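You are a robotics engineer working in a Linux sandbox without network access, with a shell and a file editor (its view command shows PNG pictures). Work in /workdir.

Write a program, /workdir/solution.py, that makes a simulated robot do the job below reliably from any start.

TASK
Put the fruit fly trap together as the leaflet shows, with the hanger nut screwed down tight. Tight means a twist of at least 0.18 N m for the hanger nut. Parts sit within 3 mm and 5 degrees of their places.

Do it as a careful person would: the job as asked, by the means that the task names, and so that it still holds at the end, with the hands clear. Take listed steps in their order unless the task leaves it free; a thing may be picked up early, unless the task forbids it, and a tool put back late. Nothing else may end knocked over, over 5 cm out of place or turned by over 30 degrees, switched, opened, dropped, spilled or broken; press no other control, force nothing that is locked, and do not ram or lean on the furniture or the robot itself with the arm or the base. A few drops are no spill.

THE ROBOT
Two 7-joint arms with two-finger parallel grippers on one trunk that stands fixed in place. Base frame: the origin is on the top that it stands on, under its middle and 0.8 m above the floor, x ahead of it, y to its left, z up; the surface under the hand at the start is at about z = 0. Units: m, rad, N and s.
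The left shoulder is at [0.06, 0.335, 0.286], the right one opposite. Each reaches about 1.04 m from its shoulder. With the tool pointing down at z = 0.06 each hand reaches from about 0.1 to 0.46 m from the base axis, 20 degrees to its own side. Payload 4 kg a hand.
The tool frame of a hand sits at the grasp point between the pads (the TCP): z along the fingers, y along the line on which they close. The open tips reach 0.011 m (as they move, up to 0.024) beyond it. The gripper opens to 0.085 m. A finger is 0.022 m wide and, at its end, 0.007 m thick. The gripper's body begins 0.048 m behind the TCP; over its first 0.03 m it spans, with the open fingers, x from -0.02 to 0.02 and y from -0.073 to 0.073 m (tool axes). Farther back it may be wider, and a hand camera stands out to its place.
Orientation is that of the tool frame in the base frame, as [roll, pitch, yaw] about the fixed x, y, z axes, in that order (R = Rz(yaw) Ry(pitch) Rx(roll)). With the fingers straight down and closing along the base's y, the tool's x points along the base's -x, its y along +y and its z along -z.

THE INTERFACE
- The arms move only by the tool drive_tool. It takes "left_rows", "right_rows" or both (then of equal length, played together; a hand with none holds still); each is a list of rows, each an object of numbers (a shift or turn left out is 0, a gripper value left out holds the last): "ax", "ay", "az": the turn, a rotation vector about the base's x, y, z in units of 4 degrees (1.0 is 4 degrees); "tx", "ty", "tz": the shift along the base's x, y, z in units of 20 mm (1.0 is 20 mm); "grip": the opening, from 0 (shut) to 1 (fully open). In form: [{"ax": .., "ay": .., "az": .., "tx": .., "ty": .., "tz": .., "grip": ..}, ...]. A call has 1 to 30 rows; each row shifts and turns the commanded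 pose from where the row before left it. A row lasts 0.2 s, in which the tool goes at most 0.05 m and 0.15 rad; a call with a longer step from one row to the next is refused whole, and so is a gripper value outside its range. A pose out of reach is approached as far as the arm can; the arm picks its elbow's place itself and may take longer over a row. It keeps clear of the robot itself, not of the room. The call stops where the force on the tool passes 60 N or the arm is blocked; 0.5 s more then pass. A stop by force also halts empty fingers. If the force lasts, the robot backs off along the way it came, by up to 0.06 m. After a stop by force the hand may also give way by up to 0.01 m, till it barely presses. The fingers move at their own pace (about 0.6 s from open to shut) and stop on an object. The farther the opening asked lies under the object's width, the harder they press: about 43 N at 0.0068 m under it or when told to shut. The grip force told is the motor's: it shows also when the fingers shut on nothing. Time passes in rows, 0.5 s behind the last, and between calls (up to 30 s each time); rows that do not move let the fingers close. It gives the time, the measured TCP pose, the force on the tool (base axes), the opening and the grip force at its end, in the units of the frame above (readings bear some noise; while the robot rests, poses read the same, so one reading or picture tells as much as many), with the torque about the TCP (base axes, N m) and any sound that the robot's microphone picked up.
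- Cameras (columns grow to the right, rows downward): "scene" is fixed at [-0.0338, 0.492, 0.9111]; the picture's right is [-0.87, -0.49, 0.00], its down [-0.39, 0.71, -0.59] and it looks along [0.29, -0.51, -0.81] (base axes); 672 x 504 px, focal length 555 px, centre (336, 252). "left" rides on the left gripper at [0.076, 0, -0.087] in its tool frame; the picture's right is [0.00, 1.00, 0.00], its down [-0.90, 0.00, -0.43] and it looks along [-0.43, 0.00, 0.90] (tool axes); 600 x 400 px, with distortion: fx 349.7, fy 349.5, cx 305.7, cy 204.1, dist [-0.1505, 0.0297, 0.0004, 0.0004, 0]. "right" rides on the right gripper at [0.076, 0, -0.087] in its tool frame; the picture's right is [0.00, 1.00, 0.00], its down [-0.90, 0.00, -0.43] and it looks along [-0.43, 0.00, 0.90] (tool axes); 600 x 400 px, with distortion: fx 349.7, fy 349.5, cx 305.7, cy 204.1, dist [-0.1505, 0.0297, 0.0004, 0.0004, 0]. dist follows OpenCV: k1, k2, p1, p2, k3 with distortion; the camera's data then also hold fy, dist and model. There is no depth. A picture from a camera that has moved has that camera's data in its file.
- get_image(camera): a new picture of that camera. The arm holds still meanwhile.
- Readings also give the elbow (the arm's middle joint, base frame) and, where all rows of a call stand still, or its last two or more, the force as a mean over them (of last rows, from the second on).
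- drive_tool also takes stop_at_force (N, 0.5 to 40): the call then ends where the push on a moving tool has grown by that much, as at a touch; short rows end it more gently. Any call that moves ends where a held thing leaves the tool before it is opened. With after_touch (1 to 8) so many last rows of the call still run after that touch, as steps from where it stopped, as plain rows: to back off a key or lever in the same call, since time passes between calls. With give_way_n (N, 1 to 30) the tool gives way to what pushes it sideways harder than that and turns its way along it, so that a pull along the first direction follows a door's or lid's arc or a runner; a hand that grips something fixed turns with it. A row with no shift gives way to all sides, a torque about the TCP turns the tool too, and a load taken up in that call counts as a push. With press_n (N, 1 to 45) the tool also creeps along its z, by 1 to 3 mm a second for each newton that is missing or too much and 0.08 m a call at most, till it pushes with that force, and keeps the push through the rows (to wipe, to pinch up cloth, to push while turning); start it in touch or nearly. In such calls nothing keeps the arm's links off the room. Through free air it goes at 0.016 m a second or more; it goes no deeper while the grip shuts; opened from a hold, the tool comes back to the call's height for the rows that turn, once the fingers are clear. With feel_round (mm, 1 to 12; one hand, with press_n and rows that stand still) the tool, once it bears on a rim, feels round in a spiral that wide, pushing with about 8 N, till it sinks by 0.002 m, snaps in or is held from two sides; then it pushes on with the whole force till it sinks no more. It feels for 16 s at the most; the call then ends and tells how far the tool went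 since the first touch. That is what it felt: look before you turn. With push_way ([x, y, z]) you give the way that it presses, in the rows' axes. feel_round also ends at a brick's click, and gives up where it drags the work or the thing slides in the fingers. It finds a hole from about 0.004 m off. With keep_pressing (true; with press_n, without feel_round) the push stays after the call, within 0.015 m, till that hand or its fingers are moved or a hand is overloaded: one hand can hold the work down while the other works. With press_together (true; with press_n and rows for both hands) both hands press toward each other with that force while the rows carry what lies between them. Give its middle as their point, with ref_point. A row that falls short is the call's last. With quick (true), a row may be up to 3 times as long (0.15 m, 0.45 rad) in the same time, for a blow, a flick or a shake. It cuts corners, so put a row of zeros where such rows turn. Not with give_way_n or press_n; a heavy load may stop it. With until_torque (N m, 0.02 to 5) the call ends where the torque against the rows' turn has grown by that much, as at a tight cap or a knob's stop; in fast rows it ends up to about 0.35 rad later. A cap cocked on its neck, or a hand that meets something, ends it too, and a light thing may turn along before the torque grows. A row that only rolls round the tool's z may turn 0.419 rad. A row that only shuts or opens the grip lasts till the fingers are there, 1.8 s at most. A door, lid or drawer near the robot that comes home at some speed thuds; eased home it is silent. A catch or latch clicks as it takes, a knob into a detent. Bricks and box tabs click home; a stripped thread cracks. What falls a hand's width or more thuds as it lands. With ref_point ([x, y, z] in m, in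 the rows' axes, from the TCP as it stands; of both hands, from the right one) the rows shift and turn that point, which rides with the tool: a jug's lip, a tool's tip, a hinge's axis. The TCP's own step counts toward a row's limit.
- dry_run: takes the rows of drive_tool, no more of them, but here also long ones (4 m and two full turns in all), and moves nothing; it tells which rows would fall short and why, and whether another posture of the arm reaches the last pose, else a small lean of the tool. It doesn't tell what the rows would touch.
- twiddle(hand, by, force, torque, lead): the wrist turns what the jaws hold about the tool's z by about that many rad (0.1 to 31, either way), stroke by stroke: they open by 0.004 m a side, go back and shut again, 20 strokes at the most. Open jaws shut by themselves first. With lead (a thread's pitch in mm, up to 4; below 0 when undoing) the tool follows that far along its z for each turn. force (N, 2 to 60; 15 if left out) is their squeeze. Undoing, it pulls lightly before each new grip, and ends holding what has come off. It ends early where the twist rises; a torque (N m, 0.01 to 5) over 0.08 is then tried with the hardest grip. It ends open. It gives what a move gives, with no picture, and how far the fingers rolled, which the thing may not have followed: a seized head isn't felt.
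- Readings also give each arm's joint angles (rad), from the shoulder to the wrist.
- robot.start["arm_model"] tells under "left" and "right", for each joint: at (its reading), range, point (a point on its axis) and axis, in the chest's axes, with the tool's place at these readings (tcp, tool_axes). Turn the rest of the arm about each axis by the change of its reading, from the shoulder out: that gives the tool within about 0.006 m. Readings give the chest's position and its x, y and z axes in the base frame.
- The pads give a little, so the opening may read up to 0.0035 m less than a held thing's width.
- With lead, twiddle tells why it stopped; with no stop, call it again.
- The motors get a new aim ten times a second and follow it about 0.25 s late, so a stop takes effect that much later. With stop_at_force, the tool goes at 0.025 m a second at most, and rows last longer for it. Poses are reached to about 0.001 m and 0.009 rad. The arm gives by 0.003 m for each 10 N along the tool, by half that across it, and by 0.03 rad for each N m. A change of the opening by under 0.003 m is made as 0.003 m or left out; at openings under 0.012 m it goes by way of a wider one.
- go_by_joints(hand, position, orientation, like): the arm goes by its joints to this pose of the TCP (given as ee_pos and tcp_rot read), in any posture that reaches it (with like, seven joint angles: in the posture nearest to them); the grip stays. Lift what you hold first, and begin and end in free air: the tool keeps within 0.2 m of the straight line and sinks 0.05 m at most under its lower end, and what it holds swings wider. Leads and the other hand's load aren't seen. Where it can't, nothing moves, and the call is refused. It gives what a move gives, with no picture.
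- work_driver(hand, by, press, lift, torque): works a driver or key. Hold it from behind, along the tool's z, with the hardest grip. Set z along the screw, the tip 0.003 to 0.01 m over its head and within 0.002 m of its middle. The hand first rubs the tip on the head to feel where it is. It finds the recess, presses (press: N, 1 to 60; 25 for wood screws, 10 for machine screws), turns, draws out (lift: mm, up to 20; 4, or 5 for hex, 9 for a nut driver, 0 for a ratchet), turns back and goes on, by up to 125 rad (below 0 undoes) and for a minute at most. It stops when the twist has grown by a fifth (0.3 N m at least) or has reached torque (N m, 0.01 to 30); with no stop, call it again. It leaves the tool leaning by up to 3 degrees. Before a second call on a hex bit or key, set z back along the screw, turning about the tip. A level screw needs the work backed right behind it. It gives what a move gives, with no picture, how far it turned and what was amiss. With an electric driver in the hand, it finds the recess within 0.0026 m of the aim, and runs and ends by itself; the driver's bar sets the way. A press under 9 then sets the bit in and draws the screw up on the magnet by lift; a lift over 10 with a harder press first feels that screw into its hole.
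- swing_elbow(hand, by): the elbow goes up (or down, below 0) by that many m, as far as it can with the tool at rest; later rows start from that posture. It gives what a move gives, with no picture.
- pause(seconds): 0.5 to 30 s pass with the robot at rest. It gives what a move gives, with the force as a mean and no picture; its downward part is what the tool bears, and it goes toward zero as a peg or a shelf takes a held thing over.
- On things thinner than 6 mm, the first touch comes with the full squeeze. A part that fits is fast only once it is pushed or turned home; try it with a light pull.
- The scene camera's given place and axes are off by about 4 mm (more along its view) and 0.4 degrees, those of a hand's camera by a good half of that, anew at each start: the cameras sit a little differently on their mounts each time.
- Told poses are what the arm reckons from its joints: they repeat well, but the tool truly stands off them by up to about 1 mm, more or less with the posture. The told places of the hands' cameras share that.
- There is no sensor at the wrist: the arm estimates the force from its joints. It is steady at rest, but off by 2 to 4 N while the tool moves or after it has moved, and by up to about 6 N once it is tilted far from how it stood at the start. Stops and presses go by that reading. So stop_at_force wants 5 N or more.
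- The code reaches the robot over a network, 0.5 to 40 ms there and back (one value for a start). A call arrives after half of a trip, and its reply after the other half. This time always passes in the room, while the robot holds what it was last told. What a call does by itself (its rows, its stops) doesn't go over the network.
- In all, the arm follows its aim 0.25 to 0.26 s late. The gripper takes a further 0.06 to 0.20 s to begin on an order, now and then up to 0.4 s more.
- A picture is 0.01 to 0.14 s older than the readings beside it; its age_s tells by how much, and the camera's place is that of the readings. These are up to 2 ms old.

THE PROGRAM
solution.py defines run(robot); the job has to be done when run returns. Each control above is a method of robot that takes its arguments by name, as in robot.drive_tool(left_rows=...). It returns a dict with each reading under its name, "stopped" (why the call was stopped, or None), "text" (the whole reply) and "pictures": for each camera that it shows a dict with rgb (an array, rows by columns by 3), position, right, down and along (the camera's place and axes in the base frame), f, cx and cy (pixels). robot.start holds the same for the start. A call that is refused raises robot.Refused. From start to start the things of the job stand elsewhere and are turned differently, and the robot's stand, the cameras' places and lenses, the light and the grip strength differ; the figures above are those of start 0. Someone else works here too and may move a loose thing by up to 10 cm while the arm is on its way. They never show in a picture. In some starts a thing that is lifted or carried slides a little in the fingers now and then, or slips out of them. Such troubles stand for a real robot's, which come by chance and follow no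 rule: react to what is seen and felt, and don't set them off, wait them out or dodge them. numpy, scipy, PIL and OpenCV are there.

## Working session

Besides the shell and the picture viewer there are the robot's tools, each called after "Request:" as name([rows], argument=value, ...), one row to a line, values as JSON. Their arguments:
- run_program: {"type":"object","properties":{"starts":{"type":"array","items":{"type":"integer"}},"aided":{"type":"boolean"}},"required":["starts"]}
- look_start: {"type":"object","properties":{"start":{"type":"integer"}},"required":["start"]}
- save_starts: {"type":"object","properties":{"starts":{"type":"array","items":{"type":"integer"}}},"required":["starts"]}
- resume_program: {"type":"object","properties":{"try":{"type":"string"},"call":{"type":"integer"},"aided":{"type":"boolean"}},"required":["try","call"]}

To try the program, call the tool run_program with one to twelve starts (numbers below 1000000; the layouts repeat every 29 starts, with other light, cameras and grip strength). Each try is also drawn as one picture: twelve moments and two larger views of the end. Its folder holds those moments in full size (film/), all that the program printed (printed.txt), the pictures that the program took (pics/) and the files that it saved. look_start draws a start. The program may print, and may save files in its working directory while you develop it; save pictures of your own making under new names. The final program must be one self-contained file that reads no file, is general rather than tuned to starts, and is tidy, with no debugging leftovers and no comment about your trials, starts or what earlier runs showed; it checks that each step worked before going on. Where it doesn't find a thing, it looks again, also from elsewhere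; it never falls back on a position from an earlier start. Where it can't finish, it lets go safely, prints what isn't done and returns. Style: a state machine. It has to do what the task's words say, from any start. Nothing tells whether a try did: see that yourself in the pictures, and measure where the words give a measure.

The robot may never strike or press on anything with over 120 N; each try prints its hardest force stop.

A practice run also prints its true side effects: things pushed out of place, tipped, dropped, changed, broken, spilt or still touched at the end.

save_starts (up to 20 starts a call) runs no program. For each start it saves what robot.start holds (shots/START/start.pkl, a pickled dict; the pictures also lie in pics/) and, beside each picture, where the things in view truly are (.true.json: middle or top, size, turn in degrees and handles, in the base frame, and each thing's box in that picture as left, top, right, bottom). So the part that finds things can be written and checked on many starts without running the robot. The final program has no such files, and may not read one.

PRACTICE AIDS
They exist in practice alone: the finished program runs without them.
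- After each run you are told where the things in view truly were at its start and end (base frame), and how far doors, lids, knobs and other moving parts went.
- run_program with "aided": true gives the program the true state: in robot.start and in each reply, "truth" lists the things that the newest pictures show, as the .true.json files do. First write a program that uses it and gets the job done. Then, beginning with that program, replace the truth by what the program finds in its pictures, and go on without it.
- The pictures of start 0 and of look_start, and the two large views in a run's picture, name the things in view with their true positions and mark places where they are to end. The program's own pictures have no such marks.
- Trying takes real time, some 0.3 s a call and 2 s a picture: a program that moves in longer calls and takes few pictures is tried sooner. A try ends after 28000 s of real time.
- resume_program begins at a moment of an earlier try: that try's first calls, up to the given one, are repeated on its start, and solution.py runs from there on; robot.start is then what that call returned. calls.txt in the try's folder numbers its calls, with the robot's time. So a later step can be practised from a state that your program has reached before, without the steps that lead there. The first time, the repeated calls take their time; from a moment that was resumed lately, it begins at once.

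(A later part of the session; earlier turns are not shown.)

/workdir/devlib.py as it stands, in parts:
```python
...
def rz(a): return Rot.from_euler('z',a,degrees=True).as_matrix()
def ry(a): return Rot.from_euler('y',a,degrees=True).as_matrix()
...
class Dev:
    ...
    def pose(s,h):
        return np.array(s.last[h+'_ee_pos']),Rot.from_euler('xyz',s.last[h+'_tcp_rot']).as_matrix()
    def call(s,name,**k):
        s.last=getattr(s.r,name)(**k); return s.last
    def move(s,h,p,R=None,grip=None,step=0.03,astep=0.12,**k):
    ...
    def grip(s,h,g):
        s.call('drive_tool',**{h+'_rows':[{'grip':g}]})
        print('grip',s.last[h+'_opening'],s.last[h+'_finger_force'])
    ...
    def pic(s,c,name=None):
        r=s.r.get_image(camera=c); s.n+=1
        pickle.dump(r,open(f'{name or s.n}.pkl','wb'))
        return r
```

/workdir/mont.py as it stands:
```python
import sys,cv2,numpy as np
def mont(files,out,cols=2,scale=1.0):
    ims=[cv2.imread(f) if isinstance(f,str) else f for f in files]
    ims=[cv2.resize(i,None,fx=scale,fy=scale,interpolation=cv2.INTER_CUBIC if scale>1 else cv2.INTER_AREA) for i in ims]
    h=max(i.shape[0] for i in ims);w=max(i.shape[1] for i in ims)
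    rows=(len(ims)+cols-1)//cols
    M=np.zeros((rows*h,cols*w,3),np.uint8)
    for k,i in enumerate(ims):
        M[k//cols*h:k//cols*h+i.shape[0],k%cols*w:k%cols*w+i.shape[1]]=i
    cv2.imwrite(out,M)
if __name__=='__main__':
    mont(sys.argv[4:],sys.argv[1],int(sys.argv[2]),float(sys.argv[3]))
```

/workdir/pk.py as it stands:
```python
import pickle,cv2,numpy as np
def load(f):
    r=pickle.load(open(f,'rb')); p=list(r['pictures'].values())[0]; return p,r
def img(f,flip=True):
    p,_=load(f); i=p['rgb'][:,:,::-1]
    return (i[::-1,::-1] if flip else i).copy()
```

View /workdir/v/a.png

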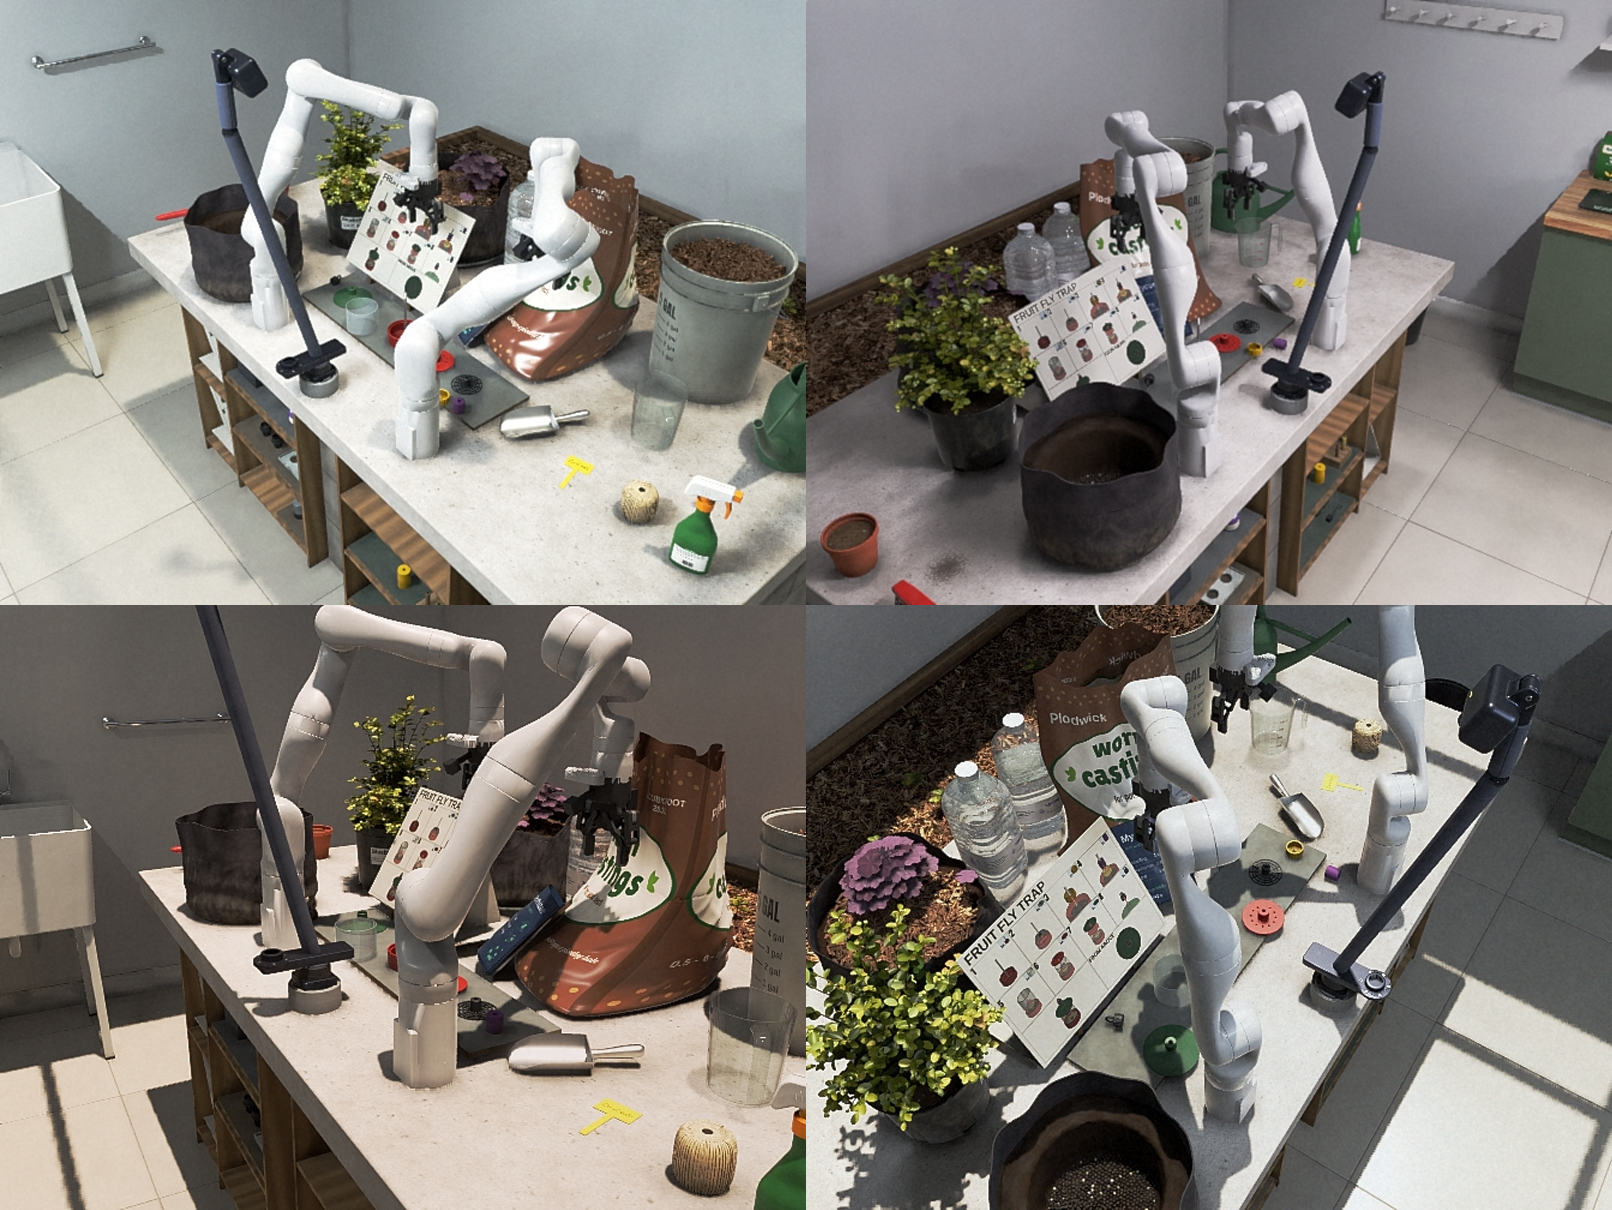

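```bash
cd /workdir; cat > kin.py <<'E'
import numpy as np, math
from scipy.spatial.transform import Rotation as Rot
def rot(axis,a):
    x,y,z=axis; c,s=math.cos(a),math.sin(a); t=1-c
    return np.array([[t*x*x+c,t*x*y-s*z,t*x*z+s*y],[t*x*y+s*z,t*y*y+c,t*y*z-s*x],[t*x*z-s*y,t*y*z+s*x,t*z*z+c]])
class Kin:
    def __init__(s,start,h):
        m=start['arm_model'][h]; c=np.array(start['chest position'])
        s.q0=np.array(m['at']); s.lim=np.array(m['range']); s.P=np.array(m['point'])+c
        s.A=np.array(m['axis']); s.A/=np.linalg.norm(s.A,axis=1)[:,None]
        s.t=np.array(m['tcp'])+c; s.R=np.array(m['tool_axes']).T
    def fk(s,q):
        R=np.eye(3); t=np.zeros(3); P=[];A=[]
        for i in range(7):
            p=R@s.P[i]+t; P.append(p); A.append(R@s.A[i])
            R=R@rot(s.A[i],q[i]-s.q0[i]); t=p-R@s.P[i]
        return R@s.t+t,R@s.R,np.array(P),np.array(A)
    def ik(s,p,Rt,q,it=100):
        q=np.array(q,float); mid=s.lim.mean(1); half=(s.lim[:,1]-s.lim[:,0])/2
        for k in range(it):
            t,R,P,A=s.fk(q)
            e=np.r_[p-t,0.3*Rot.from_matrix(Rt@R.T).as_rotvec()]
            J=np.r_[np.cross(A,t-P).T,0.3*A.T]
            Ji=J.T@np.linalg.inv(J@J.T+1e-4*np.eye(6))
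            dq=Ji@e
            if k<it-15:
                u=(q-mid)/half
                g=-0.5*u**7; g[:3]+=0.5*np.cross(A[:3],P[3]-P[:3])[:,2]
                dq+=(np.eye(7)-np.linalg.pinv(J)@J)@g
            n=np.abs(dq).max()
            if n>0.3: dq*=0.3/n
            q=np.clip(q+dq,s.lim[:,0]+0.03,s.lim[:,1]-0.03)
        return q,np.linalg.norm(e)
E
python3 - <<'E'
import pickle,numpy as np
from kin import *
np.set_printoptions(precision=4,suppress=True,linewidth=150)
s=pickle.load(open('shots/14/start.pkl','rb'))
for h in ('left','right'):
    k=Kin(s,h); t,R,P,A=k.fk(np.zeros(7)); print(h,t);print(R);print(np.c_[P,A])
k=Kin(s,'left'); print(k.fk([3.063,-0.442,1.648,2.105,0.798,1.093,1.332])[0],'0.2778 0.0546 0.2184')
print([ (pickle.load(open(f'shots/{i}/start.pkl','rb'))['left_joint angles'][0],pickle.load(open(f'shots/{i}/start.pkl','rb'))['right_joint angles'][0]) for i in range(29)])
E
```

```text
left [0.0598 0.3287 1.3303]
[[-1.     -0.0001  0.    ]
 [ 0.0001 -1.      0.0001]
 [ 0.      0.0001  1.    ]]
[[ 0.0599  0.33    0.1573  0.      0.     -1.    ]
 [ 0.0599  0.3354  0.2856 -0.0001  1.      0.    ]
 [ 0.0599  0.3418  0.4961 -0.0001  0.      1.    ]
 [ 0.0599  0.3354  0.7064  0.      1.      0.    ]
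 [ 0.0599  0.3291  0.9149 -0.0001  0.      1.    ]
 [ 0.0598  0.3288  1.0208  0.0001  1.     -0.0001]
 [ 0.0598  0.3287  1.1883  0.      0.0001  1.    ]]
right [ 0.06   -0.3286  1.3302]
[[-1.     -0.0001 -0.0001]
 [ 0.0001 -1.     -0.    ]
 [-0.0001 -0.      1.    ]]
[[ 0.0599 -0.33    0.1573  0.      0.      1.    ]
 [ 0.0599 -0.3354  0.2856  0.0001  1.      0.    ]
 [ 0.0599 -0.3417  0.496   0.      0.     -1.    ]
 [ 0.0599 -0.3354  0.7064  0.0001  1.      0.    ]
 [ 0.0599 -0.329   0.9148  0.     -0.0001 -1.    ]
 [ 0.0599 -0.3289  1.0207  0.0002  1.     -0.    ]
 [ 0.0599 -0.3286  1.1881  0.0001  0.     -1.    ]]
[0.2782 0.0543 0.2182] 0.2778 0.0546 0.2184
[(-0.002, 2.044), (0.136, -0.403), (-0.433, -0.124), (0.422, -0.693), (0.119, -0.237), (2.135, 0.374), (0.361, -0.794), (0.122, -0.625), (0.48, -0.826), (-0.017, -0.637), (-0.686, 0.37), (-0.702, 0.216), (-0.237, -0.148), (0.0, 2.133), (0.063, -0.178), (0.518, 0.499), (-0.166, -0.293), (-0.48, -0.361), (0.136, -0.291), (0.086, -0.569), (0.321, -0.199), (0.522, 1.998), (0.227, -0.611), (-0.061, -0.525), (0.07, -0.187), (-0.122, -0.827), (0.468, -0.709), (0.094, -0.442), (0.372, 2.025)]
```

```bash
cd /workdir; cat >> devlib.py <<'E'
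from kin import Kin
def hl(head,lean): return rz(head)@ry(-lean)@np.diag([1.,-1,-1])
def _go(s,h,p,R,seed=None):
    k=Kin(s.r.start,h); q=np.array(s.last[h+'_joint angles'])
    best=None
    for sd in ([q] if seed is None else [seed])+[np.array([a,0.3,0,1.9,0,1,b]) for a in (-0.8,0.8) for b in (-1.5,1.5)]:
        qq,e=k.ik(np.array(p),R,sd)
        c=e*1e4+np.abs(qq-q).max()*0.2+(np.abs((qq-k.lim.mean(1))/(k.lim[:,1]-k.lim[:,0])*2)**8).sum()
        if best is None or c<best[0]: best=(c,qq,e)
    t0=s.last['t']
    s.call('go_by_joints',hand=h,position=[float(x) for x in p],orientation=Rot.from_matrix(R).as_euler('xyz').tolist(),like=best[1].tolist())
    a,Q=s.pose(h)
    print('go',h,'dt',round(s.last['t']-t0,1),'err',np.round((a-p)*1e3,1),round(np.degrees(Rot.from_matrix(Q@R.T).magnitude()),2),'like',np.round(best[1],2),'e',round(best[2],4),'got',s.last[h+'_joint angles'],s.last['stopped'])
Dev.go=_go
def _truth(s,name,cam='scene'):
    r=s.r.get_image(camera=cam)
    for t in r['truth']:
        if name in t['name']: print('  truth',t['name'],t['centre'],'yaw',t['yaw'],'tilt',t['tilt'],t['foot_top_z'])
    return r
Dev.truth=_truth
E
cat > solution.py <<'E'
import sys; sys.path.insert(0,'/workdir')
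from devlib import *
def run(robot):
    d=Dev(robot); h='right'
    d.go('left',[0.30,0.33,0.33],hl(90,0))
    print(d.last['text'][-400:])
    R=hl(-50,37); G=np.array([0,0,0.014])
    g=np.array([0.285,-0.195,0.030])
    d.go(h,g-R@G+[0,0,0.12],R)
    for i in range(4): d.move(h,g-R@G+[0,0,0.12],R)
    d.move(h,g-R@G+[0,0,0.05],R,grip=0.5); d.pic(h,'pre')
    d.move(h,g-R@G,R,step=0.01)
    for i in range(3): d.move(h,g-R@G,R)
    d.pic(h,'at')
    d.grip(h,0); print(d.last['text'][:700])
    d.move(h,g-R@G+[0,0,0.19],R); d.pic(h,'held')
    R=hl(10,37); g=np.array([0.285,0.055,0.172+0.015+0.006])
    d.go(h,g-R@G+[0,0,0.02],R)
    for i in range(3): d.move(h,g-R@G,R)
    d.pic(h,'over'); d.truth('strainer')
    d.move(h,g-R@G-[0,0,0.02],R,step=0.002,stop_at_force=6); print(d.last['text'][:300])
    d.pic(h,'in');d.truth('')
E
```

```text
(no output)
```

Request:
run_program(starts=[14], aided=true)

```text
start 14: the program crashed; ended at 46 s after 25 calls; force stops 0; side effects: trap grid is still touched; picture: runs/006_start14/film.png
truly, at the start (base frame, m): strainer disc middle [0.285, -0.195, 0.027], turned -90.0 degrees; lure holder middle [0.33, -0.288, 0.025], turned -90.0 degrees; lure ring middle [0.158, -0.268, 0.015], turned -90.0 degrees; trap sleeve middle [0.285, 0.183, 0.049], turned -90.0 degrees; entry plate middle [0.278, -0.082, 0.031], turned -73.0 degrees; rain shield middle [0.295, 0.318, 0.033], turned -90.0 degrees; hanger nut middle [0.267, 0.423, 0.029], turned 133.0 degrees; pouch top middle [0.519, -0.057, 0.127]; trap leaflet middle [0.483, 0.274, 0.167], turned -91.0 degrees; mycorrhizae pouch middle [0.459, -0.022, 0.054], turned -121.0 degrees; sack top middle [0.704, -0.195, 0.332]; worm castings sack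 middle [0.643, -0.171, 0.106], turned -125.0 degrees; measuring spoon middle [0.51, 0.106, 0.004], turned -25.0 degrees; trap leaflet stand middle [0.478, 0.275, 0.017], turned -90.0 degrees; trap base middle [0.285, 0.055, 0.094], turned -90.0 degrees; trap work board middle [0.285, 0.055, 0.008], turned -90.0 degrees
truly, at the end (base frame, m): strainer disc middle [0.287, 0.055, 0.167], turned -29.0 degrees; lure holder middle [0.33, -0.288, 0.025], turned -90.0 degrees; lure ring middle [0.158, -0.268, 0.015], turned -90.0 degrees; trap sleeve middle [0.285, 0.183, 0.049], turned -90.0 degrees; entry plate middle [0.278, -0.082, 0.031], turned -73.0 degrees; rain shield middle [0.295, 0.318, 0.033], turned -90.0 degrees; hanger nut middle [0.265, 0.421, 0.029], turned -137.0 degrees; trap base middle [0.286, 0.055, 0.094], turned -90.0 degrees; trap work board middle [0.285, 0.055, 0.008], turned -90.0 degrees; mycorrhizae pouch middle [0.459, -0.022, 0.054], turned -121.0 degrees; pouch top middle [0.519, -0.057, 0.127]; trap leaflet middle [0.483, 0.274, 0.167], turned -91.0 degrees; trap leaflet stand middle [0.478, 0.275, 0.017], turned -90.0 degrees; grow bag rim middle [0.129, 0.636, 0.193]; blueberry plant middle [0.55, 0.621, 0.26], turned -90.0 degrees; open grow bag middle [0.129, 0.636, 0.077], turned -90.0 degrees
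-0.2  0.7  0. ] 0.3 like [-0.97 -0.47 -2.12  2.01  0.31  0.58 -1.32] e 0.0 got [-0.946, -0.487, -2.068, 2.005, 0.246, 0.567, -1.264] None
right at [0.2771 0.0527 0.2041] err mm [ 0.4 -0.8 -0.1] deg 0.33 F [0.2, -2.5, -1.0] open 0.0201 36.5 j [-0.972, -0.531, -2.089, 2.033, 0.222, 0.513, -1.262]
right at [0.277  0.0536 0.2038] err mm [ 0.3  0.1 -0.4] deg 0.48 F [0.4, -2.8, -1.0] open 0.0201 36.5 j [-0.972, -0.525, -2.089, 2.042, 0.223, 0.496, -1.258]
right at [0.2758 0.0533 0.2047] err mm [-0.9 -0.2  0.5] deg 0.35 F [1.0, -2.8, -1.2] open 0.0201 36.6 j [-0.967, -0.531, -2.087, 2.03, 0.222, 0.518, -1.262]
  truth strainer disc [0.285, 0.055, 0.188] yaw -29.0 tilt 1 [0.175, 0.2]
right at [0.2777 0.0532 0.1839] err mm [ 1.  -0.3 -0.3] deg 0.49 F [0.6, -2.4, -0.4] open 0.0201 36.7 j [-0.99, -0.578, -2.103, 2.068, 0.197, 0.435, -1.271]
t: 45.6
left_ee_pos: [0.3002, 0.33, 0.3302]
left_tcp_rot: [-3.138, -0.002, 1.567]
left_contact_force: [-0.1, 0.6, -2.0]
left_torque: [0.02, -0.09, -0.04]
left_opening: 0.0852
left_finger_force: 0.1
left_joint angles: [-0.414, -0.161, -0.335, 1.92, -0.051, 1.379, -1.475]
left_elbow: [-0.0059, 0.3068,
  truth strainer disc [0.287, 0.055, 0.167] yaw -29.0 tilt 1 [0.154, 0.18]
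  truth lure holder [0.33, -0.288, 0.025] yaw -90.0 tilt 0 [0.015, 0.035]
  truth lure ring [0.158, -0.268, 0.015] yaw -90.0 tilt 90 [-0.004, 0.033]
  truth trap sleeve [0.285, 0.183, 0.049] yaw -90.0 tilt 0 [0.015, 0.083]
  truth entry plate [0.278, -0.082, 0.031] yaw -73.0 tilt 0 [0.015, 0.047]
  truth rain shield [0.295, 0.318, 0.033] yaw -90.0 tilt 0 [0.015, 0.051]
  truth hanger nut [0.265, 0.421, 0.029] yaw -137.0 tilt 90 [0.012, 0.045]
  truth trap base [0.286, 0.055, 0.094] yaw -90.0 tilt 0 [0.015, 0.173]
  truth trap work board [0.285, 0.055, 0.008] yaw -90.0 tilt 0 [0.0, 0.015]
  truth mycorrhizae pouch [0.459, -0.022, 0.054] yaw -121.0 tilt 43 [0.0, 0.109]
Traceback (most recent call last):
  File "solution.py", line 22, in run
    d.pic(h,'in');d.truth('')
                  ~~~~~~~^^^^
  File "/workdir/devlib.py", line 60, in _truth
    if name in t['name']: print('  truth',t['name'],t['centre'],'yaw',t['yaw'],'tilt',t['tilt'],t['foot_top_z'])
                                                                      ~^^^^^^^
KeyError: 'yaw'
```

```bash
cd /workdir; grep -v '^left_\|^chest' runs/006_start14/printed.txt | head -42 | cut -c1-220; python3 - <<'E'
from pk import *
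from mont import mont
D='runs/006_start14/'
ims=[img(D+n+'.pkl') for n in ('pre','held','over','in')]
mont(ims,'v/a.png',2,1.2)
E
```

```text
go left dt 12.1 err [0.2 0.  0.2] 0.26 like [-0.4  -0.16 -0.32  1.92 -0.05  1.38 -1.48] e 0.0 got [-0.414, -0.162, -0.335, 1.92, -0.051, 1.379, -1.477] None
_ee_pos: [0.4276, -0.1683, 0.2872]
right_tcp_rot: [3.14, 0.0, 3.14]
right_contact_force: [0.1, 0.0, 0.0]
right_torque: [-0.01, 0.01, -0.01]
right_opening: 0.0852
right_finger_force: 0.0
right_joint angles: [-0.178, 0.347, -0.806, 1.618, 0.257, 1.286, 2.468]
right_elbow: [0.1948, -0.3621, 0.6829]
go right dt 13.5 err [-0.2  0.7  0. ] 0.24 like [-1.19 -0.56 -2.07  2.25  0.21  0.77 -1.94] e 0.0 got [-1.185, -0.567, -2.051, 2.243, 0.192, 0.77, -1.918] None
right at [ 0.2797 -0.1893  0.1613] err mm [ 0.1 -0.8  0.1] deg 0.34 F [0.2, -1.2, -0.6] open 0.0852 0.0 j [-1.175, -0.569, -2.042, 2.251, 0.195, 0.759, -1.927]
right at [ 0.2797 -0.188   0.1612] err mm [0.1 0.5 0. ] deg 0.46 F [0.1, -2.0, -0.5] open 0.0852 0.1 j [-1.189, -0.571, -2.051, 2.239, 0.187, 0.775, -1.918]
right at [ 0.2798 -0.1892  0.1611] err mm [ 0.2 -0.7 -0.1] deg 0.52 F [0.3, -1.3, -0.8] open 0.0852 0.0 j [-1.175, -0.56, -2.039, 2.255, 0.195, 0.754, -1.925]
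right at [ 0.2795 -0.1878  0.1611] err mm [-0.1  0.7 -0.1] deg 0.29 F [0.6, -2.0, -1.1] open 0.0852 0.1 j [-1.183, -0.567, -2.047, 2.243, 0.19, 0.768, -1.916]
right at [ 0.2798 -0.1897  0.0917] err mm [ 0.2 -1.2  0.5] deg 0.17 F [-0.1, -2.3, 0.3] open 0.0432 0.0 j [-1.323, -0.744, -2.21, 2.314, 0.089, 0.529, -1.932]
right at [ 0.2795 -0.1878  0.0421] err mm [-0.1  0.7  0.9] deg 0.2 F [-0.5, -3.0, 5.5] open 0.0432 0.2 j [-1.395, -0.883, -2.318, 2.325, -0.009, 0.389, -1.929]
right at [ 0.2795 -0.1878  0.042 ] err mm [-0.1  0.7  0.8] deg 0.17 F [0.0, -3.3, 8.3] open 0.0432 0.1 j [-1.396, -0.883, -2.318, 2.327, -0.009, 0.387, -1.927]
right at [ 0.2793 -0.188   0.0419] err mm [-0.3  0.5  0.7] deg 0.32 F [-0.6, -1.3, 9.1] open 0.0428 0.5 j [-1.401, -0.876, -2.32, 2.33, -0.01, 0.382, -1.922]
right at [ 0.2795 -0.1878  0.0418] err mm [-0.1  0.7  0.6] deg 0.32 F [-1.4, -1.1, 9.3] open 0.0432 0.9 j [-1.403, -0.88, -2.321, 2.325, -0.009, 0.391, -1.916]
grip 0.0201 37.5
t: 36.0
right_ee_pos: [0.2805, -0.187, 0.0436]
right_tcp_rot: [3.14, -0.644, -0.878]
right_contact_force: [-2.0, 1.6, 16.8]
right_mean force: [-1.36, 1.09, 14.53]
right_torque: [0.39, -0.2, 0.24]
right_opening: 0.0201
right_finger_force: 37.5
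right_joint angles: [-1.401, -0.876, -2.314, 2.32, -0.01, 0.4, -1.918]
right_elbow: [-0.0112, -0.0109, 0.552]
right jo
right at [ 0.2793 -0.1914  0.2263] err mm [-0.3 -2.9 -4.9] deg 0.37 F [0.3, -2.3, -2.1] open 0.0201 36.8 j [-1.033, -0.401, -1.922, 2.155, 0.305, 1.0, -1.944]
go right dt 2.8 err [-0.2  0.7  0. ] 0.3 like [-0.97 -0.47 -2.12  2.01  0.31  0.58 -1.32] e 0.0 got [-0.946, -0.487, -2.068, 2.005, 0.246, 0.567, -1.264] None
right at [0.2771 0.0527 0.2041] err mm [ 0.4 -0.8 -0.1] deg 0.33 F [0.2, -2.5, -1.0] open 0.0201 36.5 j [-0.972, -0.531, -2.089, 2.033, 0.222, 0.513, -1.262]
right at [0.277  0.0536 0.2038] err mm [ 0.3  0.1 -0.4] deg 0.48 F [0.4, -2.8, -1.0] open 0.0201 36.5 j [-0.972, -0.525, -2.089, 2.042, 0.223, 0.496, -1.258]
right at [0.2758 0.0533 0.2047] err mm [-0.9 -0.2  0.5] deg 0.35 F [1.0, -2.8, -1.2] open 0.0201 36.6 j [-0.967, -0.531, -2.087, 2.03, 0.222, 0.518, -1.262]
  truth strainer disc [0.285, 0.055, 0.188] yaw -29.0 tilt 1 [0.175, 0.2]
right at [0.2777 0.0532 0.1839] err mm [ 1.  -0.3 -0.3] deg 0.49 F [0.6, -2.4, -0.4] open 0.0201 36.7 j [-0.99, -0.578, -2.103, 2.068, 0.197, 0.435, -1.271]
t: 45.6
  truth strainer disc [0.287, 0.055, 0.167] yaw -29.0 tilt 1 [0.154, 0.18]
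  truth lure holder [0.33, -0.288, 0.025] yaw -90.0 tilt 0 [0.015, 0.035]
  truth lure ring [0.158, -0.268, 0.015] yaw -90.0 tilt 90 [-0.004, 0.033]
```

View /workdir/v/a.png

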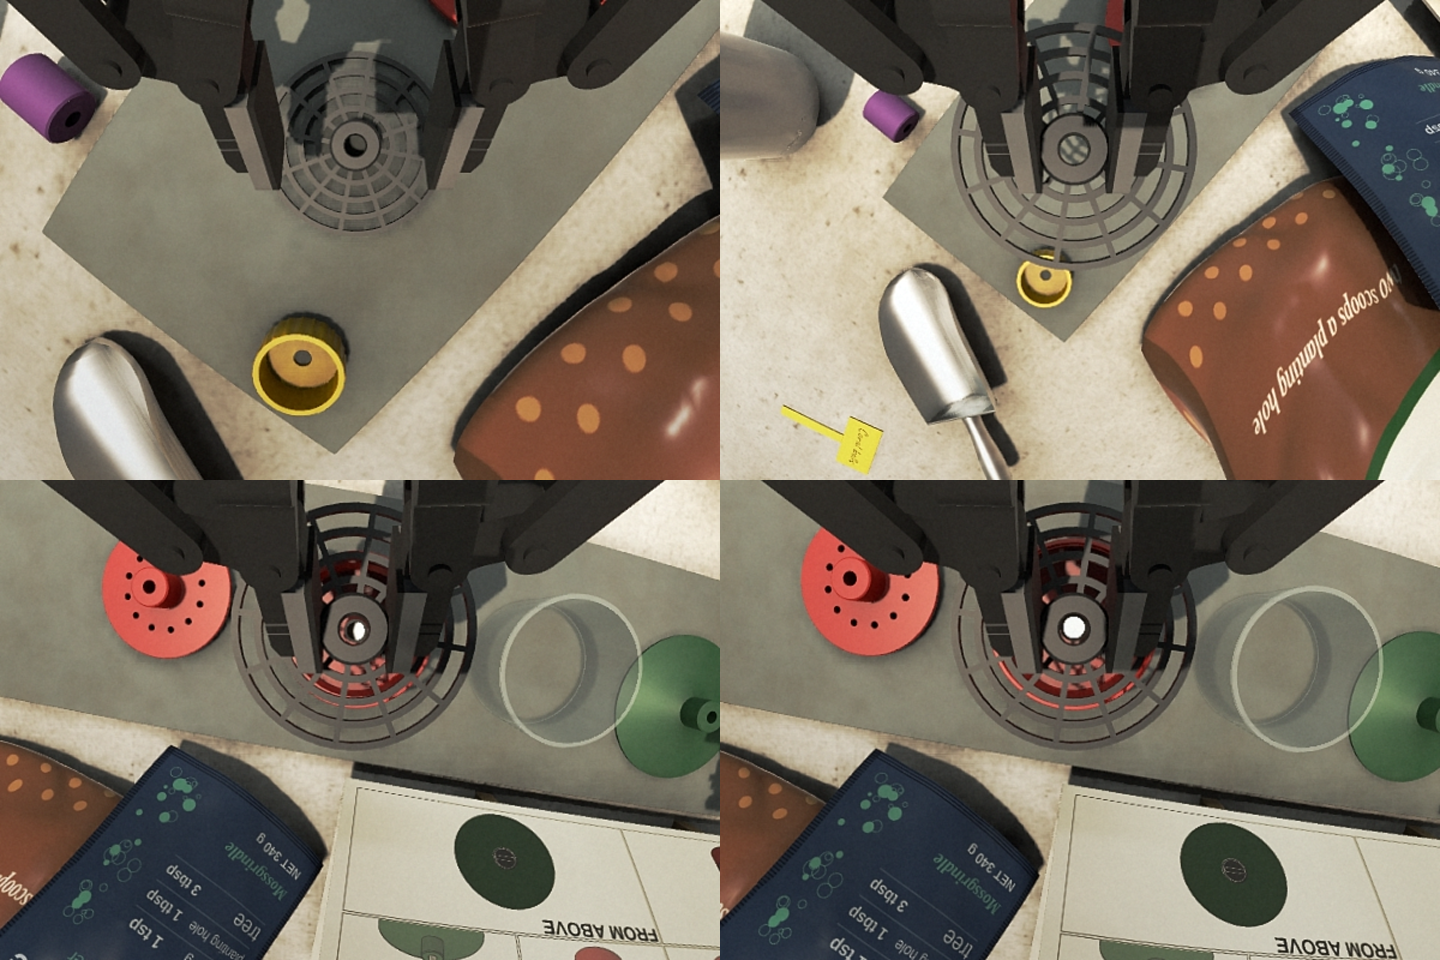

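```bash
cd /workdir; sed -i "s/t\['yaw'\],'tilt',t\['tilt'\],t\['foot_top_z'\]/t.get('yaw'),'tilt',t.get('tilt'),t.get('foot_top_z')/" devlib.py; cat > solution.py <<'E'
import sys; sys.path.insert(0,'/workdir')
from devlib import *
def run(robot):
    d=Dev(robot); h='right'
    d.go('left',[0.30,0.33,0.33],hl(90,0))
    R=hl(10,37); cmd=np.array([0.27,0.05,0.28]); d.go(h,cmd,R)
    def step(v,n=1,tag='',**k):
        nonlocal cmd
        v=np.array(v,float)*1e-3; cmd=cmd+v
        d.call('drive_tool',**{h+'_rows':[dict(zip(['tx','ty','tz'],(v/n/0.02).tolist()))]*n},**k)
        p,Q=d.pose(h); print(tag,np.round(v*1e3,2),'err',np.round((p-cmd)*1e3,1),np.round(np.degrees(Rot.from_matrix(Q@R.T).as_rotvec()),2),d.last[h+'_contact_force'],d.last['t'])
        return p
    for i in range(2): step([0,0,0])
    for i in range(5): step([0,0,-2])
    for i in range(3): step([0,0,-5],3,'f',stop_at_force=6)
    for i in range(4): step([0.3,0,0])
    for i in range(4): step([0,-0.3,0])
    for i in range(3): step([0,0,3])
    goal=np.array([0.27,0.05,0.25]); p=step((goal-cmd)*1e3,3)
    for i in range(6):
        goal[2]-=0.0015
        v=(goal-p)*1e3*0.6; v[2]=-1.5
        p=step(v); print('     off goal',np.round((p-goal)*1e3,1))
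    goal[2]-=0.008; p=step([0,0,-8],4);print('     off goal',np.round((p-goal)*1e3,1))
E
```

```text
(no output)
```

Request:
run_program(starts=[14])

```text
start 14: the program ran to its end; ended at 46 s after 31 calls; force stops 0; side effects: none; picture: runs/007_start14/film.png
truly, at the start (base frame, m): strainer disc middle [0.285, -0.195, 0.027], turned -90.0 degrees; lure holder middle [0.33, -0.288, 0.025], turned -90.0 degrees; lure ring middle [0.158, -0.268, 0.015], turned -90.0 degrees; trap sleeve middle [0.285, 0.183, 0.049], turned -90.0 degrees; entry plate middle [0.278, -0.082, 0.031], turned -73.0 degrees; rain shield middle [0.295, 0.318, 0.033], turned -90.0 degrees; hanger nut middle [0.267, 0.423, 0.029], turned 133.0 degrees; pouch top middle [0.519, -0.057, 0.127]; trap leaflet middle [0.483, 0.274, 0.167], turned -91.0 degrees; mycorrhizae pouch middle [0.459, -0.022, 0.054], turned -121.0 degrees; sack top middle [0.704, -0.195, 0.332]; worm castings sack middle [0.643, -0.171, 0.106], turned -125.0 degrees; measuring spoon middle [0.51, 0.106, 0.004], turned -25.0 degrees; trap leaflet stand middle [0.478, 0.275, 0.017], turned -90.0 degrees; trap base middle [0.285, 0.055, 0.094], turned -90.0 degrees; trap work board middle [0.285, 0.055, 0.008], turned -90.0 degrees
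truly, at the end (base frame, m): strainer disc middle [0.285, -0.195, 0.027], turned -90.0 degrees; lure holder middle [0.33, -0.288, 0.025], turned -90.0 degrees; lure ring middle [0.158, -0.268, 0.015], turned -90.0 degrees; trap sleeve middle [0.285, 0.183, 0.049], turned -90.0 degrees; entry plate middle [0.278, -0.082, 0.031], turned -73.0 degrees; rain shield middle [0.295, 0.318, 0.033], turned -90.0 degrees; hanger nut middle [0.267, 0.423, 0.029], turned 133.0 degrees; trap base middle [0.285, 0.055, 0.094], turned -90.0 degrees; trap work board middle [0.285, 0.055, 0.008], turned -90.0 degrees; mycorrhizae pouch middle [0.459, -0.022, 0.054], turned -121.0 degrees; trap leaflet middle [0.483, 0.274, 0.167], turned -91.0 degrees; pouch top middle [0.519, -0.057, 0.127]; trap leaflet stand middle [0.478, 0.275, 0.017], turned -90.0 degrees; grow bag rim middle [0.129, 0.636, 0.193]; blueberry plant middle [0.55, 0.621, 0.26], turned -90.0 degrees; open grow bag middle [0.129, 0.636, 0.077], turned -90.0 degrees
.3 0.2 0.2] [-0.2   0.18  0.3 ] [0.8, -3.1, 0.0] 24.3
 [0. 0. 0.] err [0.3 0.2 0.2] [-0.2   0.18  0.3 ] [0.8, -3.2, 0.1] 25.0
 [ 0.  0. -2.] err [ 0.4 -0.1  0.1] [-0.2   0.18  0.3 ] [-0.2, -3.0, 0.3] 25.7
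 [ 0.  0. -2.] err [ 0.3 -0.1 -0.3] [-0.2   0.18  0.3 ] [1.4, -1.1, -0.2] 26.4
 [ 0.  0. -2.] err [0.6 0.3 0.1] [-0.2   0.18  0.3 ] [1.2, -1.2, 0.2] 27.1
 [ 0.  0. -2.] err [ 0.4  0.  -0.2] [-0.18  0.07  0.25] [1.2, -1.4, 0.4] 27.8
 [ 0.  0. -2.] err [ 0.4  0.2 -0.1] [-0.2   0.18  0.3 ] [1.0, -1.7, 0.5] 28.6
f [ 0.  0. -5.] err [ 0.3  0.  -0.4] [-0.18  0.07  0.3 ] [0.9, -2.4, 0.0] 29.7
f [ 0.  0. -5.] err [ 0.5 -0.5 -0.2] [-0.18  0.07  0.3 ] [0.5, -2.0, 0.0] 30.8
f [ 0.  0. -5.] err [ 0.2 -0.4 -0.4] [-0.18  0.07  0.3 ] [0.4, -2.8, 0.2] 31.9
 [0.3 0.  0. ] err [-0.1 -0.2 -0.1] [-0.2   0.18  0.3 ] [0.5, -2.8, 0.2] 32.6
 [0.3 0.  0. ] err [-0.4 -0.2 -0.2] [-0.2   0.18  0.3 ] [0.4, -2.8, 0.2] 33.3
 [0.3 0.  0. ] err [0.4 0.1 0.1] [-0.2   0.18  0.3 ] [0.4, -2.4, 0.2] 34.0
 [0.3 0.  0. ] err [-0.   0.   0.1] [-0.18  0.07  0.25] [0.5, -2.3, 0.1] 34.8
 [ 0.  -0.3  0. ] err [-0.   0.3  0.1] [-0.2   0.18  0.25] [0.4, -2.3, 0.3] 35.5
 [ 0.  -0.3  0. ] err [ 0.1 -0.2 -0.1] [-0.2   0.18  0.25] [-0.5, -3.0, 0.5] 36.2
 [ 0.  -0.3  0. ] err [0.2 0.1 0. ] [-0.2   0.18  0.25] [-0.5, -3.0, 0.5] 36.9
 [ 0.  -0.3  0. ] err [0.2 0.4 0. ] [-0.2   0.18  0.25] [-0.5, -3.0, 0.5] 37.6
 [0. 0. 3.] err [ 0.2  0.2 -0.8] [-0.11  0.2   0.32] [0.0, -3.0, -2.0] 38.3
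 [0. 0. 3.] err [ 0.2 -0.1 -0.2] [-0.09  0.09  0.37] [1.3, -2.3, -1.8] 39.0
 [0. 0. 3.] err [ 0.3  0.  -0.4] [-0.09  0.09  0.37] [1.0, -2.0, -2.2] 39.7
 [ -1.2   1.2 -14. ] err [ 0.  -0.5 -0.8] [-0.18  0.07  0.3 ] [0.8, -2.6, -0.5] 40.9
 [ 0.   0.3 -1.5] err [-0.2  0.1 -0.3] [-0.18  0.07  0.3 ] [0.7, -2.7, -1.4] 41.6
     off goal [-0.2  0.4 -0.3]
 [ 0.12 -0.24 -1.5 ] err [-0.  -0.3 -0.1] [-0.18  0.07  0.3 ] [0.5, -3.5, -1.4] 42.3
     off goal [ 0.1 -0.2 -0.1]
 [-0.06  0.12 -1.5 ] err [-0.2 -0.3  0. ] [-0.2   0.18  0.25] [1.2, -3.0, -1.0] 43.0
     off goal [-0.1 -0.1  0. ]
 [ 0.06  0.06 -1.5 ] err [-0.2  0.4 -0.2] [-0.2   0.18  0.25] [1.0, -3.1, -1.1] 43.7
     off goal [-0.1  0.6 -0.2]
 [ 0.06 -0.36 -1.5 ] err [-0.2 -0.2 -0.1] [-0.18  0.07  0.3 ] [1.0, -2.8, -0.2] 44.4
     off goal [ 0.  -0.3 -0.1]
 [ 0.    0.18 -1.5 ] err [-0.3 -0.1 -0.1] [-0.2   0.18  0.3 ] [-0.1, -2.4, -0.9] 45.1
     off goal [-0.1  0.  -0.1]
 [ 0.  0. -8.] err [-0.3 -0.2  0.1] [-0.18  0.07  0.25] [-0.3, -3.2, -1.0] 46.5
     off goal [-0.1 -0.1  0.1]
```

```bash
cd /workdir; cat $(ls -d runs/*|tail -1)/printed.txt | cut -c1-150
```

```text
go left dt 12.1 err [0.2 0.  0.2] 0.26 like [-0.4  -0.16 -0.32  1.92 -0.05  1.38 -1.48] e 0.0 got [-0.414, -0.162, -0.335, 1.92, -0.051, 1.379, -1.477
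go right dt 11.5 err [0.2 0.2 0.1] 0.31 like [-0.85 -0.37 -2.02  1.92  0.33  0.76 -1.28] e 0.0 got [-0.815, -0.4, -1.948, 1.916, 0.264, 0.744, -1.211]
 [0. 0. 0.] err [0.3 0.2 0.2] [-0.2   0.18  0.3 ] [0.8, -3.1, 0.0] 24.3
 [0. 0. 0.] err [0.3 0.2 0.2] [-0.2   0.18  0.3 ] [0.8, -3.2, 0.1] 25.0
 [ 0.  0. -2.] err [ 0.4 -0.1  0.1] [-0.2   0.18  0.3 ] [-0.2, -3.0, 0.3] 25.7
 [ 0.  0. -2.] err [ 0.3 -0.1 -0.3] [-0.2   0.18  0.3 ] [1.4, -1.1, -0.2] 26.4
 [ 0.  0. -2.] err [0.6 0.3 0.1] [-0.2   0.18  0.3 ] [1.2, -1.2, 0.2] 27.1
 [ 0.  0. -2.] err [ 0.4  0.  -0.2] [-0.18  0.07  0.25] [1.2, -1.4, 0.4] 27.8
 [ 0.  0. -2.] err [ 0.4  0.2 -0.1] [-0.2   0.18  0.3 ] [1.0, -1.7, 0.5] 28.6
f [ 0.  0. -5.] err [ 0.3  0.  -0.4] [-0.18  0.07  0.3 ] [0.9, -2.4, 0.0] 29.7
f [ 0.  0. -5.] err [ 0.5 -0.5 -0.2] [-0.18  0.07  0.3 ] [0.5, -2.0, 0.0] 30.8
f [ 0.  0. -5.] err [ 0.2 -0.4 -0.4] [-0.18  0.07  0.3 ] [0.4, -2.8, 0.2] 31.9
 [0.3 0.  0. ] err [-0.1 -0.2 -0.1] [-0.2   0.18  0.3 ] [0.5, -2.8, 0.2] 32.6
 [0.3 0.  0. ] err [-0.4 -0.2 -0.2] [-0.2   0.18  0.3 ] [0.4, -2.8, 0.2] 33.3
 [0.3 0.  0. ] err [0.4 0.1 0.1] [-0.2   0.18  0.3 ] [0.4, -2.4, 0.2] 34.0
 [0.3 0.  0. ] err [-0.   0.   0.1] [-0.18  0.07  0.25] [0.5, -2.3, 0.1] 34.8
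 [ 0.  -0.3  0. ] err [-0.   0.3  0.1] [-0.2   0.18  0.25] [0.4, -2.3, 0.3] 35.5
 [ 0.  -0.3  0. ] err [ 0.1 -0.2 -0.1] [-0.2   0.18  0.25] [-0.5, -3.0, 0.5] 36.2
 [ 0.  -0.3  0. ] err [0.2 0.1 0. ] [-0.2   0.18  0.25] [-0.5, -3.0, 0.5] 36.9
 [ 0.  -0.3  0. ] err [0.2 0.4 0. ] [-0.2   0.18  0.25] [-0.5, -3.0, 0.5] 37.6
 [0. 0. 3.] err [ 0.2  0.2 -0.8] [-0.11  0.2   0.32] [0.0, -3.0, -2.0] 38.3
 [0. 0. 3.] err [ 0.2 -0.1 -0.2] [-0.09  0.09  0.37] [1.3, -2.3, -1.8] 39.0
 [0. 0. 3.] err [ 0.3  0.  -0.4] [-0.09  0.09  0.37] [1.0, -2.0, -2.2] 39.7
 [ -1.2   1.2 -14. ] err [ 0.  -0.5 -0.8] [-0.18  0.07  0.3 ] [0.8, -2.6, -0.5] 40.9
 [ 0.   0.3 -1.5] err [-0.2  0.1 -0.3] [-0.18  0.07  0.3 ] [0.7, -2.7, -1.4] 41.6
     off goal [-0.2  0.4 -0.3]
 [ 0.12 -0.24 -1.5 ] err [-0.  -0.3 -0.1] [-0.18  0.07  0.3 ] [0.5, -3.5, -1.4] 42.3
     off goal [ 0.1 -0.2 -0.1]
 [-0.06  0.12 -1.5 ] err [-0.2 -0.3  0. ] [-0.2   0.18  0.25] [1.2, -3.0, -1.0] 43.0
     off goal [-0.1 -0.1  0. ]
 [ 0.06  0.06 -1.5 ] err [-0.2  0.4 -0.2] [-0.2   0.18  0.25] [1.0, -3.1, -1.1] 43.7
     off goal [-0.1  0.6 -0.2]
 [ 0.06 -0.36 -1.5 ] err [-0.2 -0.2 -0.1] [-0.18  0.07  0.3 ] [1.0, -2.8, -0.2] 44.4
     off goal [ 0.  -0.3 -0.1]
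 [ 0.    0.18 -1.5 ] err [-0.3 -0.1 -0.1] [-0.2   0.18  0.3 ] [-0.1, -2.4, -0.9] 45.1
     off goal [-0.1  0.  -0.1]
 [ 0.  0. -8.] err [-0.3 -0.2  0.1] [-0.18  0.07  0.25] [-0.3, -3.2, -1.0] 46.5
     off goal [-0.1 -0.1  0.1]
```

```bash
cd /workdir; cat >> devlib.py <<'E'
import builtins
_log=open('log.txt','a')
def print(*a,**k): builtins.print(*a,**k,file=_log,flush=True)
def _mv(s,h,p,R=None,grip=None,step=0.03,astep=0.12,quiet=True,**k):
    if not hasattr(s,'cmd'): s.cmd={}
    p0,R0=s.cmd.get(h) or s.pose(h)
    if R is None: R=R0
    d=np.array(p)-p0; w=Rot.from_matrix(R@R0.T).as_rotvec()
    n=max(1,int(math.ceil(max(np.linalg.norm(d)/step,np.linalg.norm(w)/astep))))
    row=dict(zip(['tx','ty','tz'],(d/n/0.02).tolist())); row.update(zip(['ax','ay','az'],(np.degrees(w)/n/4).tolist()))
    if grip is not None: row['grip']=grip
    s.cmd[h]=(np.array(p),R)
    while n>0:
        m=min(n,30); n-=m
        s.call('drive_tool',**{h+'_rows':[row]*m},**k)
        if s.last['stopped']: print('STOP',s.last['stopped']); s.cmd[h]=s.pose(h); quiet=False; break
    q,Q=s.pose(h)
    if not quiet or np.linalg.norm(q-p)>0.0015: print(h,'at',q,'err mm',np.round((q-p)*1e3,1),'deg',round(np.degrees(Rot.from_matrix(Q@R.T).magnitude()),2),'F',s.last[h+'_contact_force'],'open',s.last[h+'_opening'],s.last[h+'_joint angles'])
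    extra(s)
def extra(s):
    for l in s.last['text'].split('\n'):
        if not l.startswith(('t:','left','right','chest')): print('   >>',l)
Dev.mv=_mv
def _gj(s,h,p,R,**k):
    if not hasattr(s,'cmd'): s.cmd={}
    s.go(h,p,R,**k); s.cmd[h]=(np.array(p),R)
Dev.gj=_gj
def up(z): return np.array([0,0,z])
def _where(s,name,cam='scene'):
    r=s.r.get_image(camera=cam)
    return {t['name']:t for t in r['truth']}.get(name)
Dev.where=_where
def _pick(s,h,g,R,G,w,name):
    p=np.array(g)-R@G
    s.gj(h,p+up(0.12),R); s.mv(h,p+up(0.04),R,grip=w/0.085); s.pic(h,name+'_pre')
    s.mv(h,p,R,step=0.005,stop_at_force=6); s.grip(h,0); print('F',s.last[h+'_contact_force'])
    s.mv(h,p+up(0.19),R); s.pic(h,name+'_held')
Dev.pick=_pick
def _thread(s,h,R,G,below,zend,name,w,off=(0,0)):
    b=np.array(s.where('trap base')['centre'])+[off[0],off[1],0]; b[2]=0.172+below+0.005
    p=b-R@G
    s.gj(h,p+up(0.02),R); s.mv(h,p,R); s.pic(h,name+'_over')
    s.mv(h,p-up(0.02),R,step=0.002,stop_at_force=6,quiet=False)
    if not s.last['stopped']:
        b[2]=zend; s.mv(h,b-R@G,R,step=0.005,stop_at_force=6,quiet=False)
    s.pic(h,name+'_down'); s.truth(name)
    s.grip(h,w/0.085); extra(s)
    q=s.cmd[h][0]; s.mv(h,q+up(0.2-q[2]+0.03),R); s.truth(name); s.truth('trap base'); s.pic(h,name+'_done')
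Dev.thread=_thread
E
cat > solution.py <<'E'
import sys; sys.path.insert(0,'/workdir')
from devlib import *
def run(robot):
    d=Dev(robot); h='right'
    d.gj('left',[0.30,0.40,0.33],hl(90,0))
    G=np.array([0,0,0.014])
    d.pick(h,[0.285,-0.195,0.0345],hl(-50,37),G,0.04,'strainer')
    d.thread(h,hl(10,37),G,0.0195,0.040,'strainer',0.03)
    G=np.array([0,0,0.012])
    d.pick(h,[0.33,-0.288,0.032],hl(-80,37),G,0.06,'holder')
    d.thread(h,hl(10,37),G,0.017,0.05,'holder',0.052)
    G=np.array([0,0,0.014])
    d.pick(h,[0.158,-0.268,0.017],hl(180,55),G,0.05,'ring')
    d.gj(h,[0.28,-0.1,0.25],hl(200,0))
    d.thread(h,hl(190,-35),G,0.016,0.05,'lure ring',0.04)
E
```

```text
(no output)
```

Request:
run_program(starts=[14], aided=true)

```text
start 14: the program crashed; ended at 58 s after 29 calls; force stops 0; side effects: trap basket is still touched; picture: runs/008_start14/film.png
truly, at the start (base frame, m): strainer disc middle [0.285, -0.195, 0.027], turned -90.0 degrees; lure holder middle [0.33, -0.288, 0.025], turned -90.0 degrees; lure ring middle [0.158, -0.268, 0.015], turned -90.0 degrees; trap sleeve middle [0.285, 0.183, 0.049], turned -90.0 degrees; entry plate middle [0.278, -0.082, 0.031], turned -73.0 degrees; rain shield middle [0.295, 0.318, 0.033], turned -90.0 degrees; hanger nut middle [0.267, 0.423, 0.029], turned 133.0 degrees; pouch top middle [0.519, -0.057, 0.127]; trap leaflet middle [0.483, 0.274, 0.167], turned -91.0 degrees; mycorrhizae pouch middle [0.459, -0.022, 0.054], turned -121.0 degrees; sack top middle [0.704, -0.195, 0.332]; worm castings sack middle [0.643, -0.171, 0.106], turned -125.0 degrees; measuring spoon middle [0.51, 0.106, 0.004], turned -25.0 degrees; trap leaflet stand middle [0.478, 0.275,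 0.017], turned -90.0 degrees; trap base middle [0.285, 0.055, 0.094], turned -90.0 degrees; trap work board middle [0.285, 0.055, 0.008], turned -90.0 degrees
truly, at the end (base frame, m): strainer disc middle [0.285, 0.055, 0.043], turned -30.0 degrees; lure holder middle [0.33, -0.288, 0.215], turned -90.0 degrees; lure ring middle [0.158, -0.268, 0.015], turned -90.0 degrees; trap sleeve middle [0.285, 0.183, 0.049], turned -90.0 degrees; entry plate middle [0.278, -0.082, 0.031], turned -73.0 degrees; rain shield middle [0.295, 0.318, 0.033], turned -90.0 degrees; hanger nut middle [0.269, 0.425, 0.029], turned 43.0 degrees; potting scoop middle [0.335, -0.42, 0.021], turned -28.0 degrees; trap leaflet middle [0.483, 0.274, 0.167], turned -91.0 degrees; pouch top middle [0.519, -0.057, 0.127]; grow bag rim middle [0.129, 0.636, 0.193]; mycorrhizae pouch middle [0.459, -0.022, 0.054], turned -121.0 degrees; worm castings sack middle [0.643, -0.171, 0.106], turned -125.0 degrees; plant label middle [0.27, -0.565, 0.001], turned -75.0 degrees; trap leaflet stand middle [0.478, 0.275, 0.017], turned -90.0 degrees; blueberry plant middle [0.55, 0.621, 0.26], turned -90.0 degrees
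Traceback (most recent call last):
  File "solution.py", line 11, in run
    d.thread(h,hl(10,37),G,0.017,0.05,'holder',0.052)
    ~~~~~~~~^^^^^^^^^^^^^^^^^^^^^^^^^^^^^^^^^^^^^^^^^
  File "/workdir/devlib.py", line 102, in _thread
    b=np.array(s.where('trap base')['centre'])+[off[0],off[1],0]; b[2]=0.172+below+0.005
               ~~~~~~~~~~~~~~~~~~~~^^^^^^^^^^
TypeError: 'NoneType' object is not subscriptable
```

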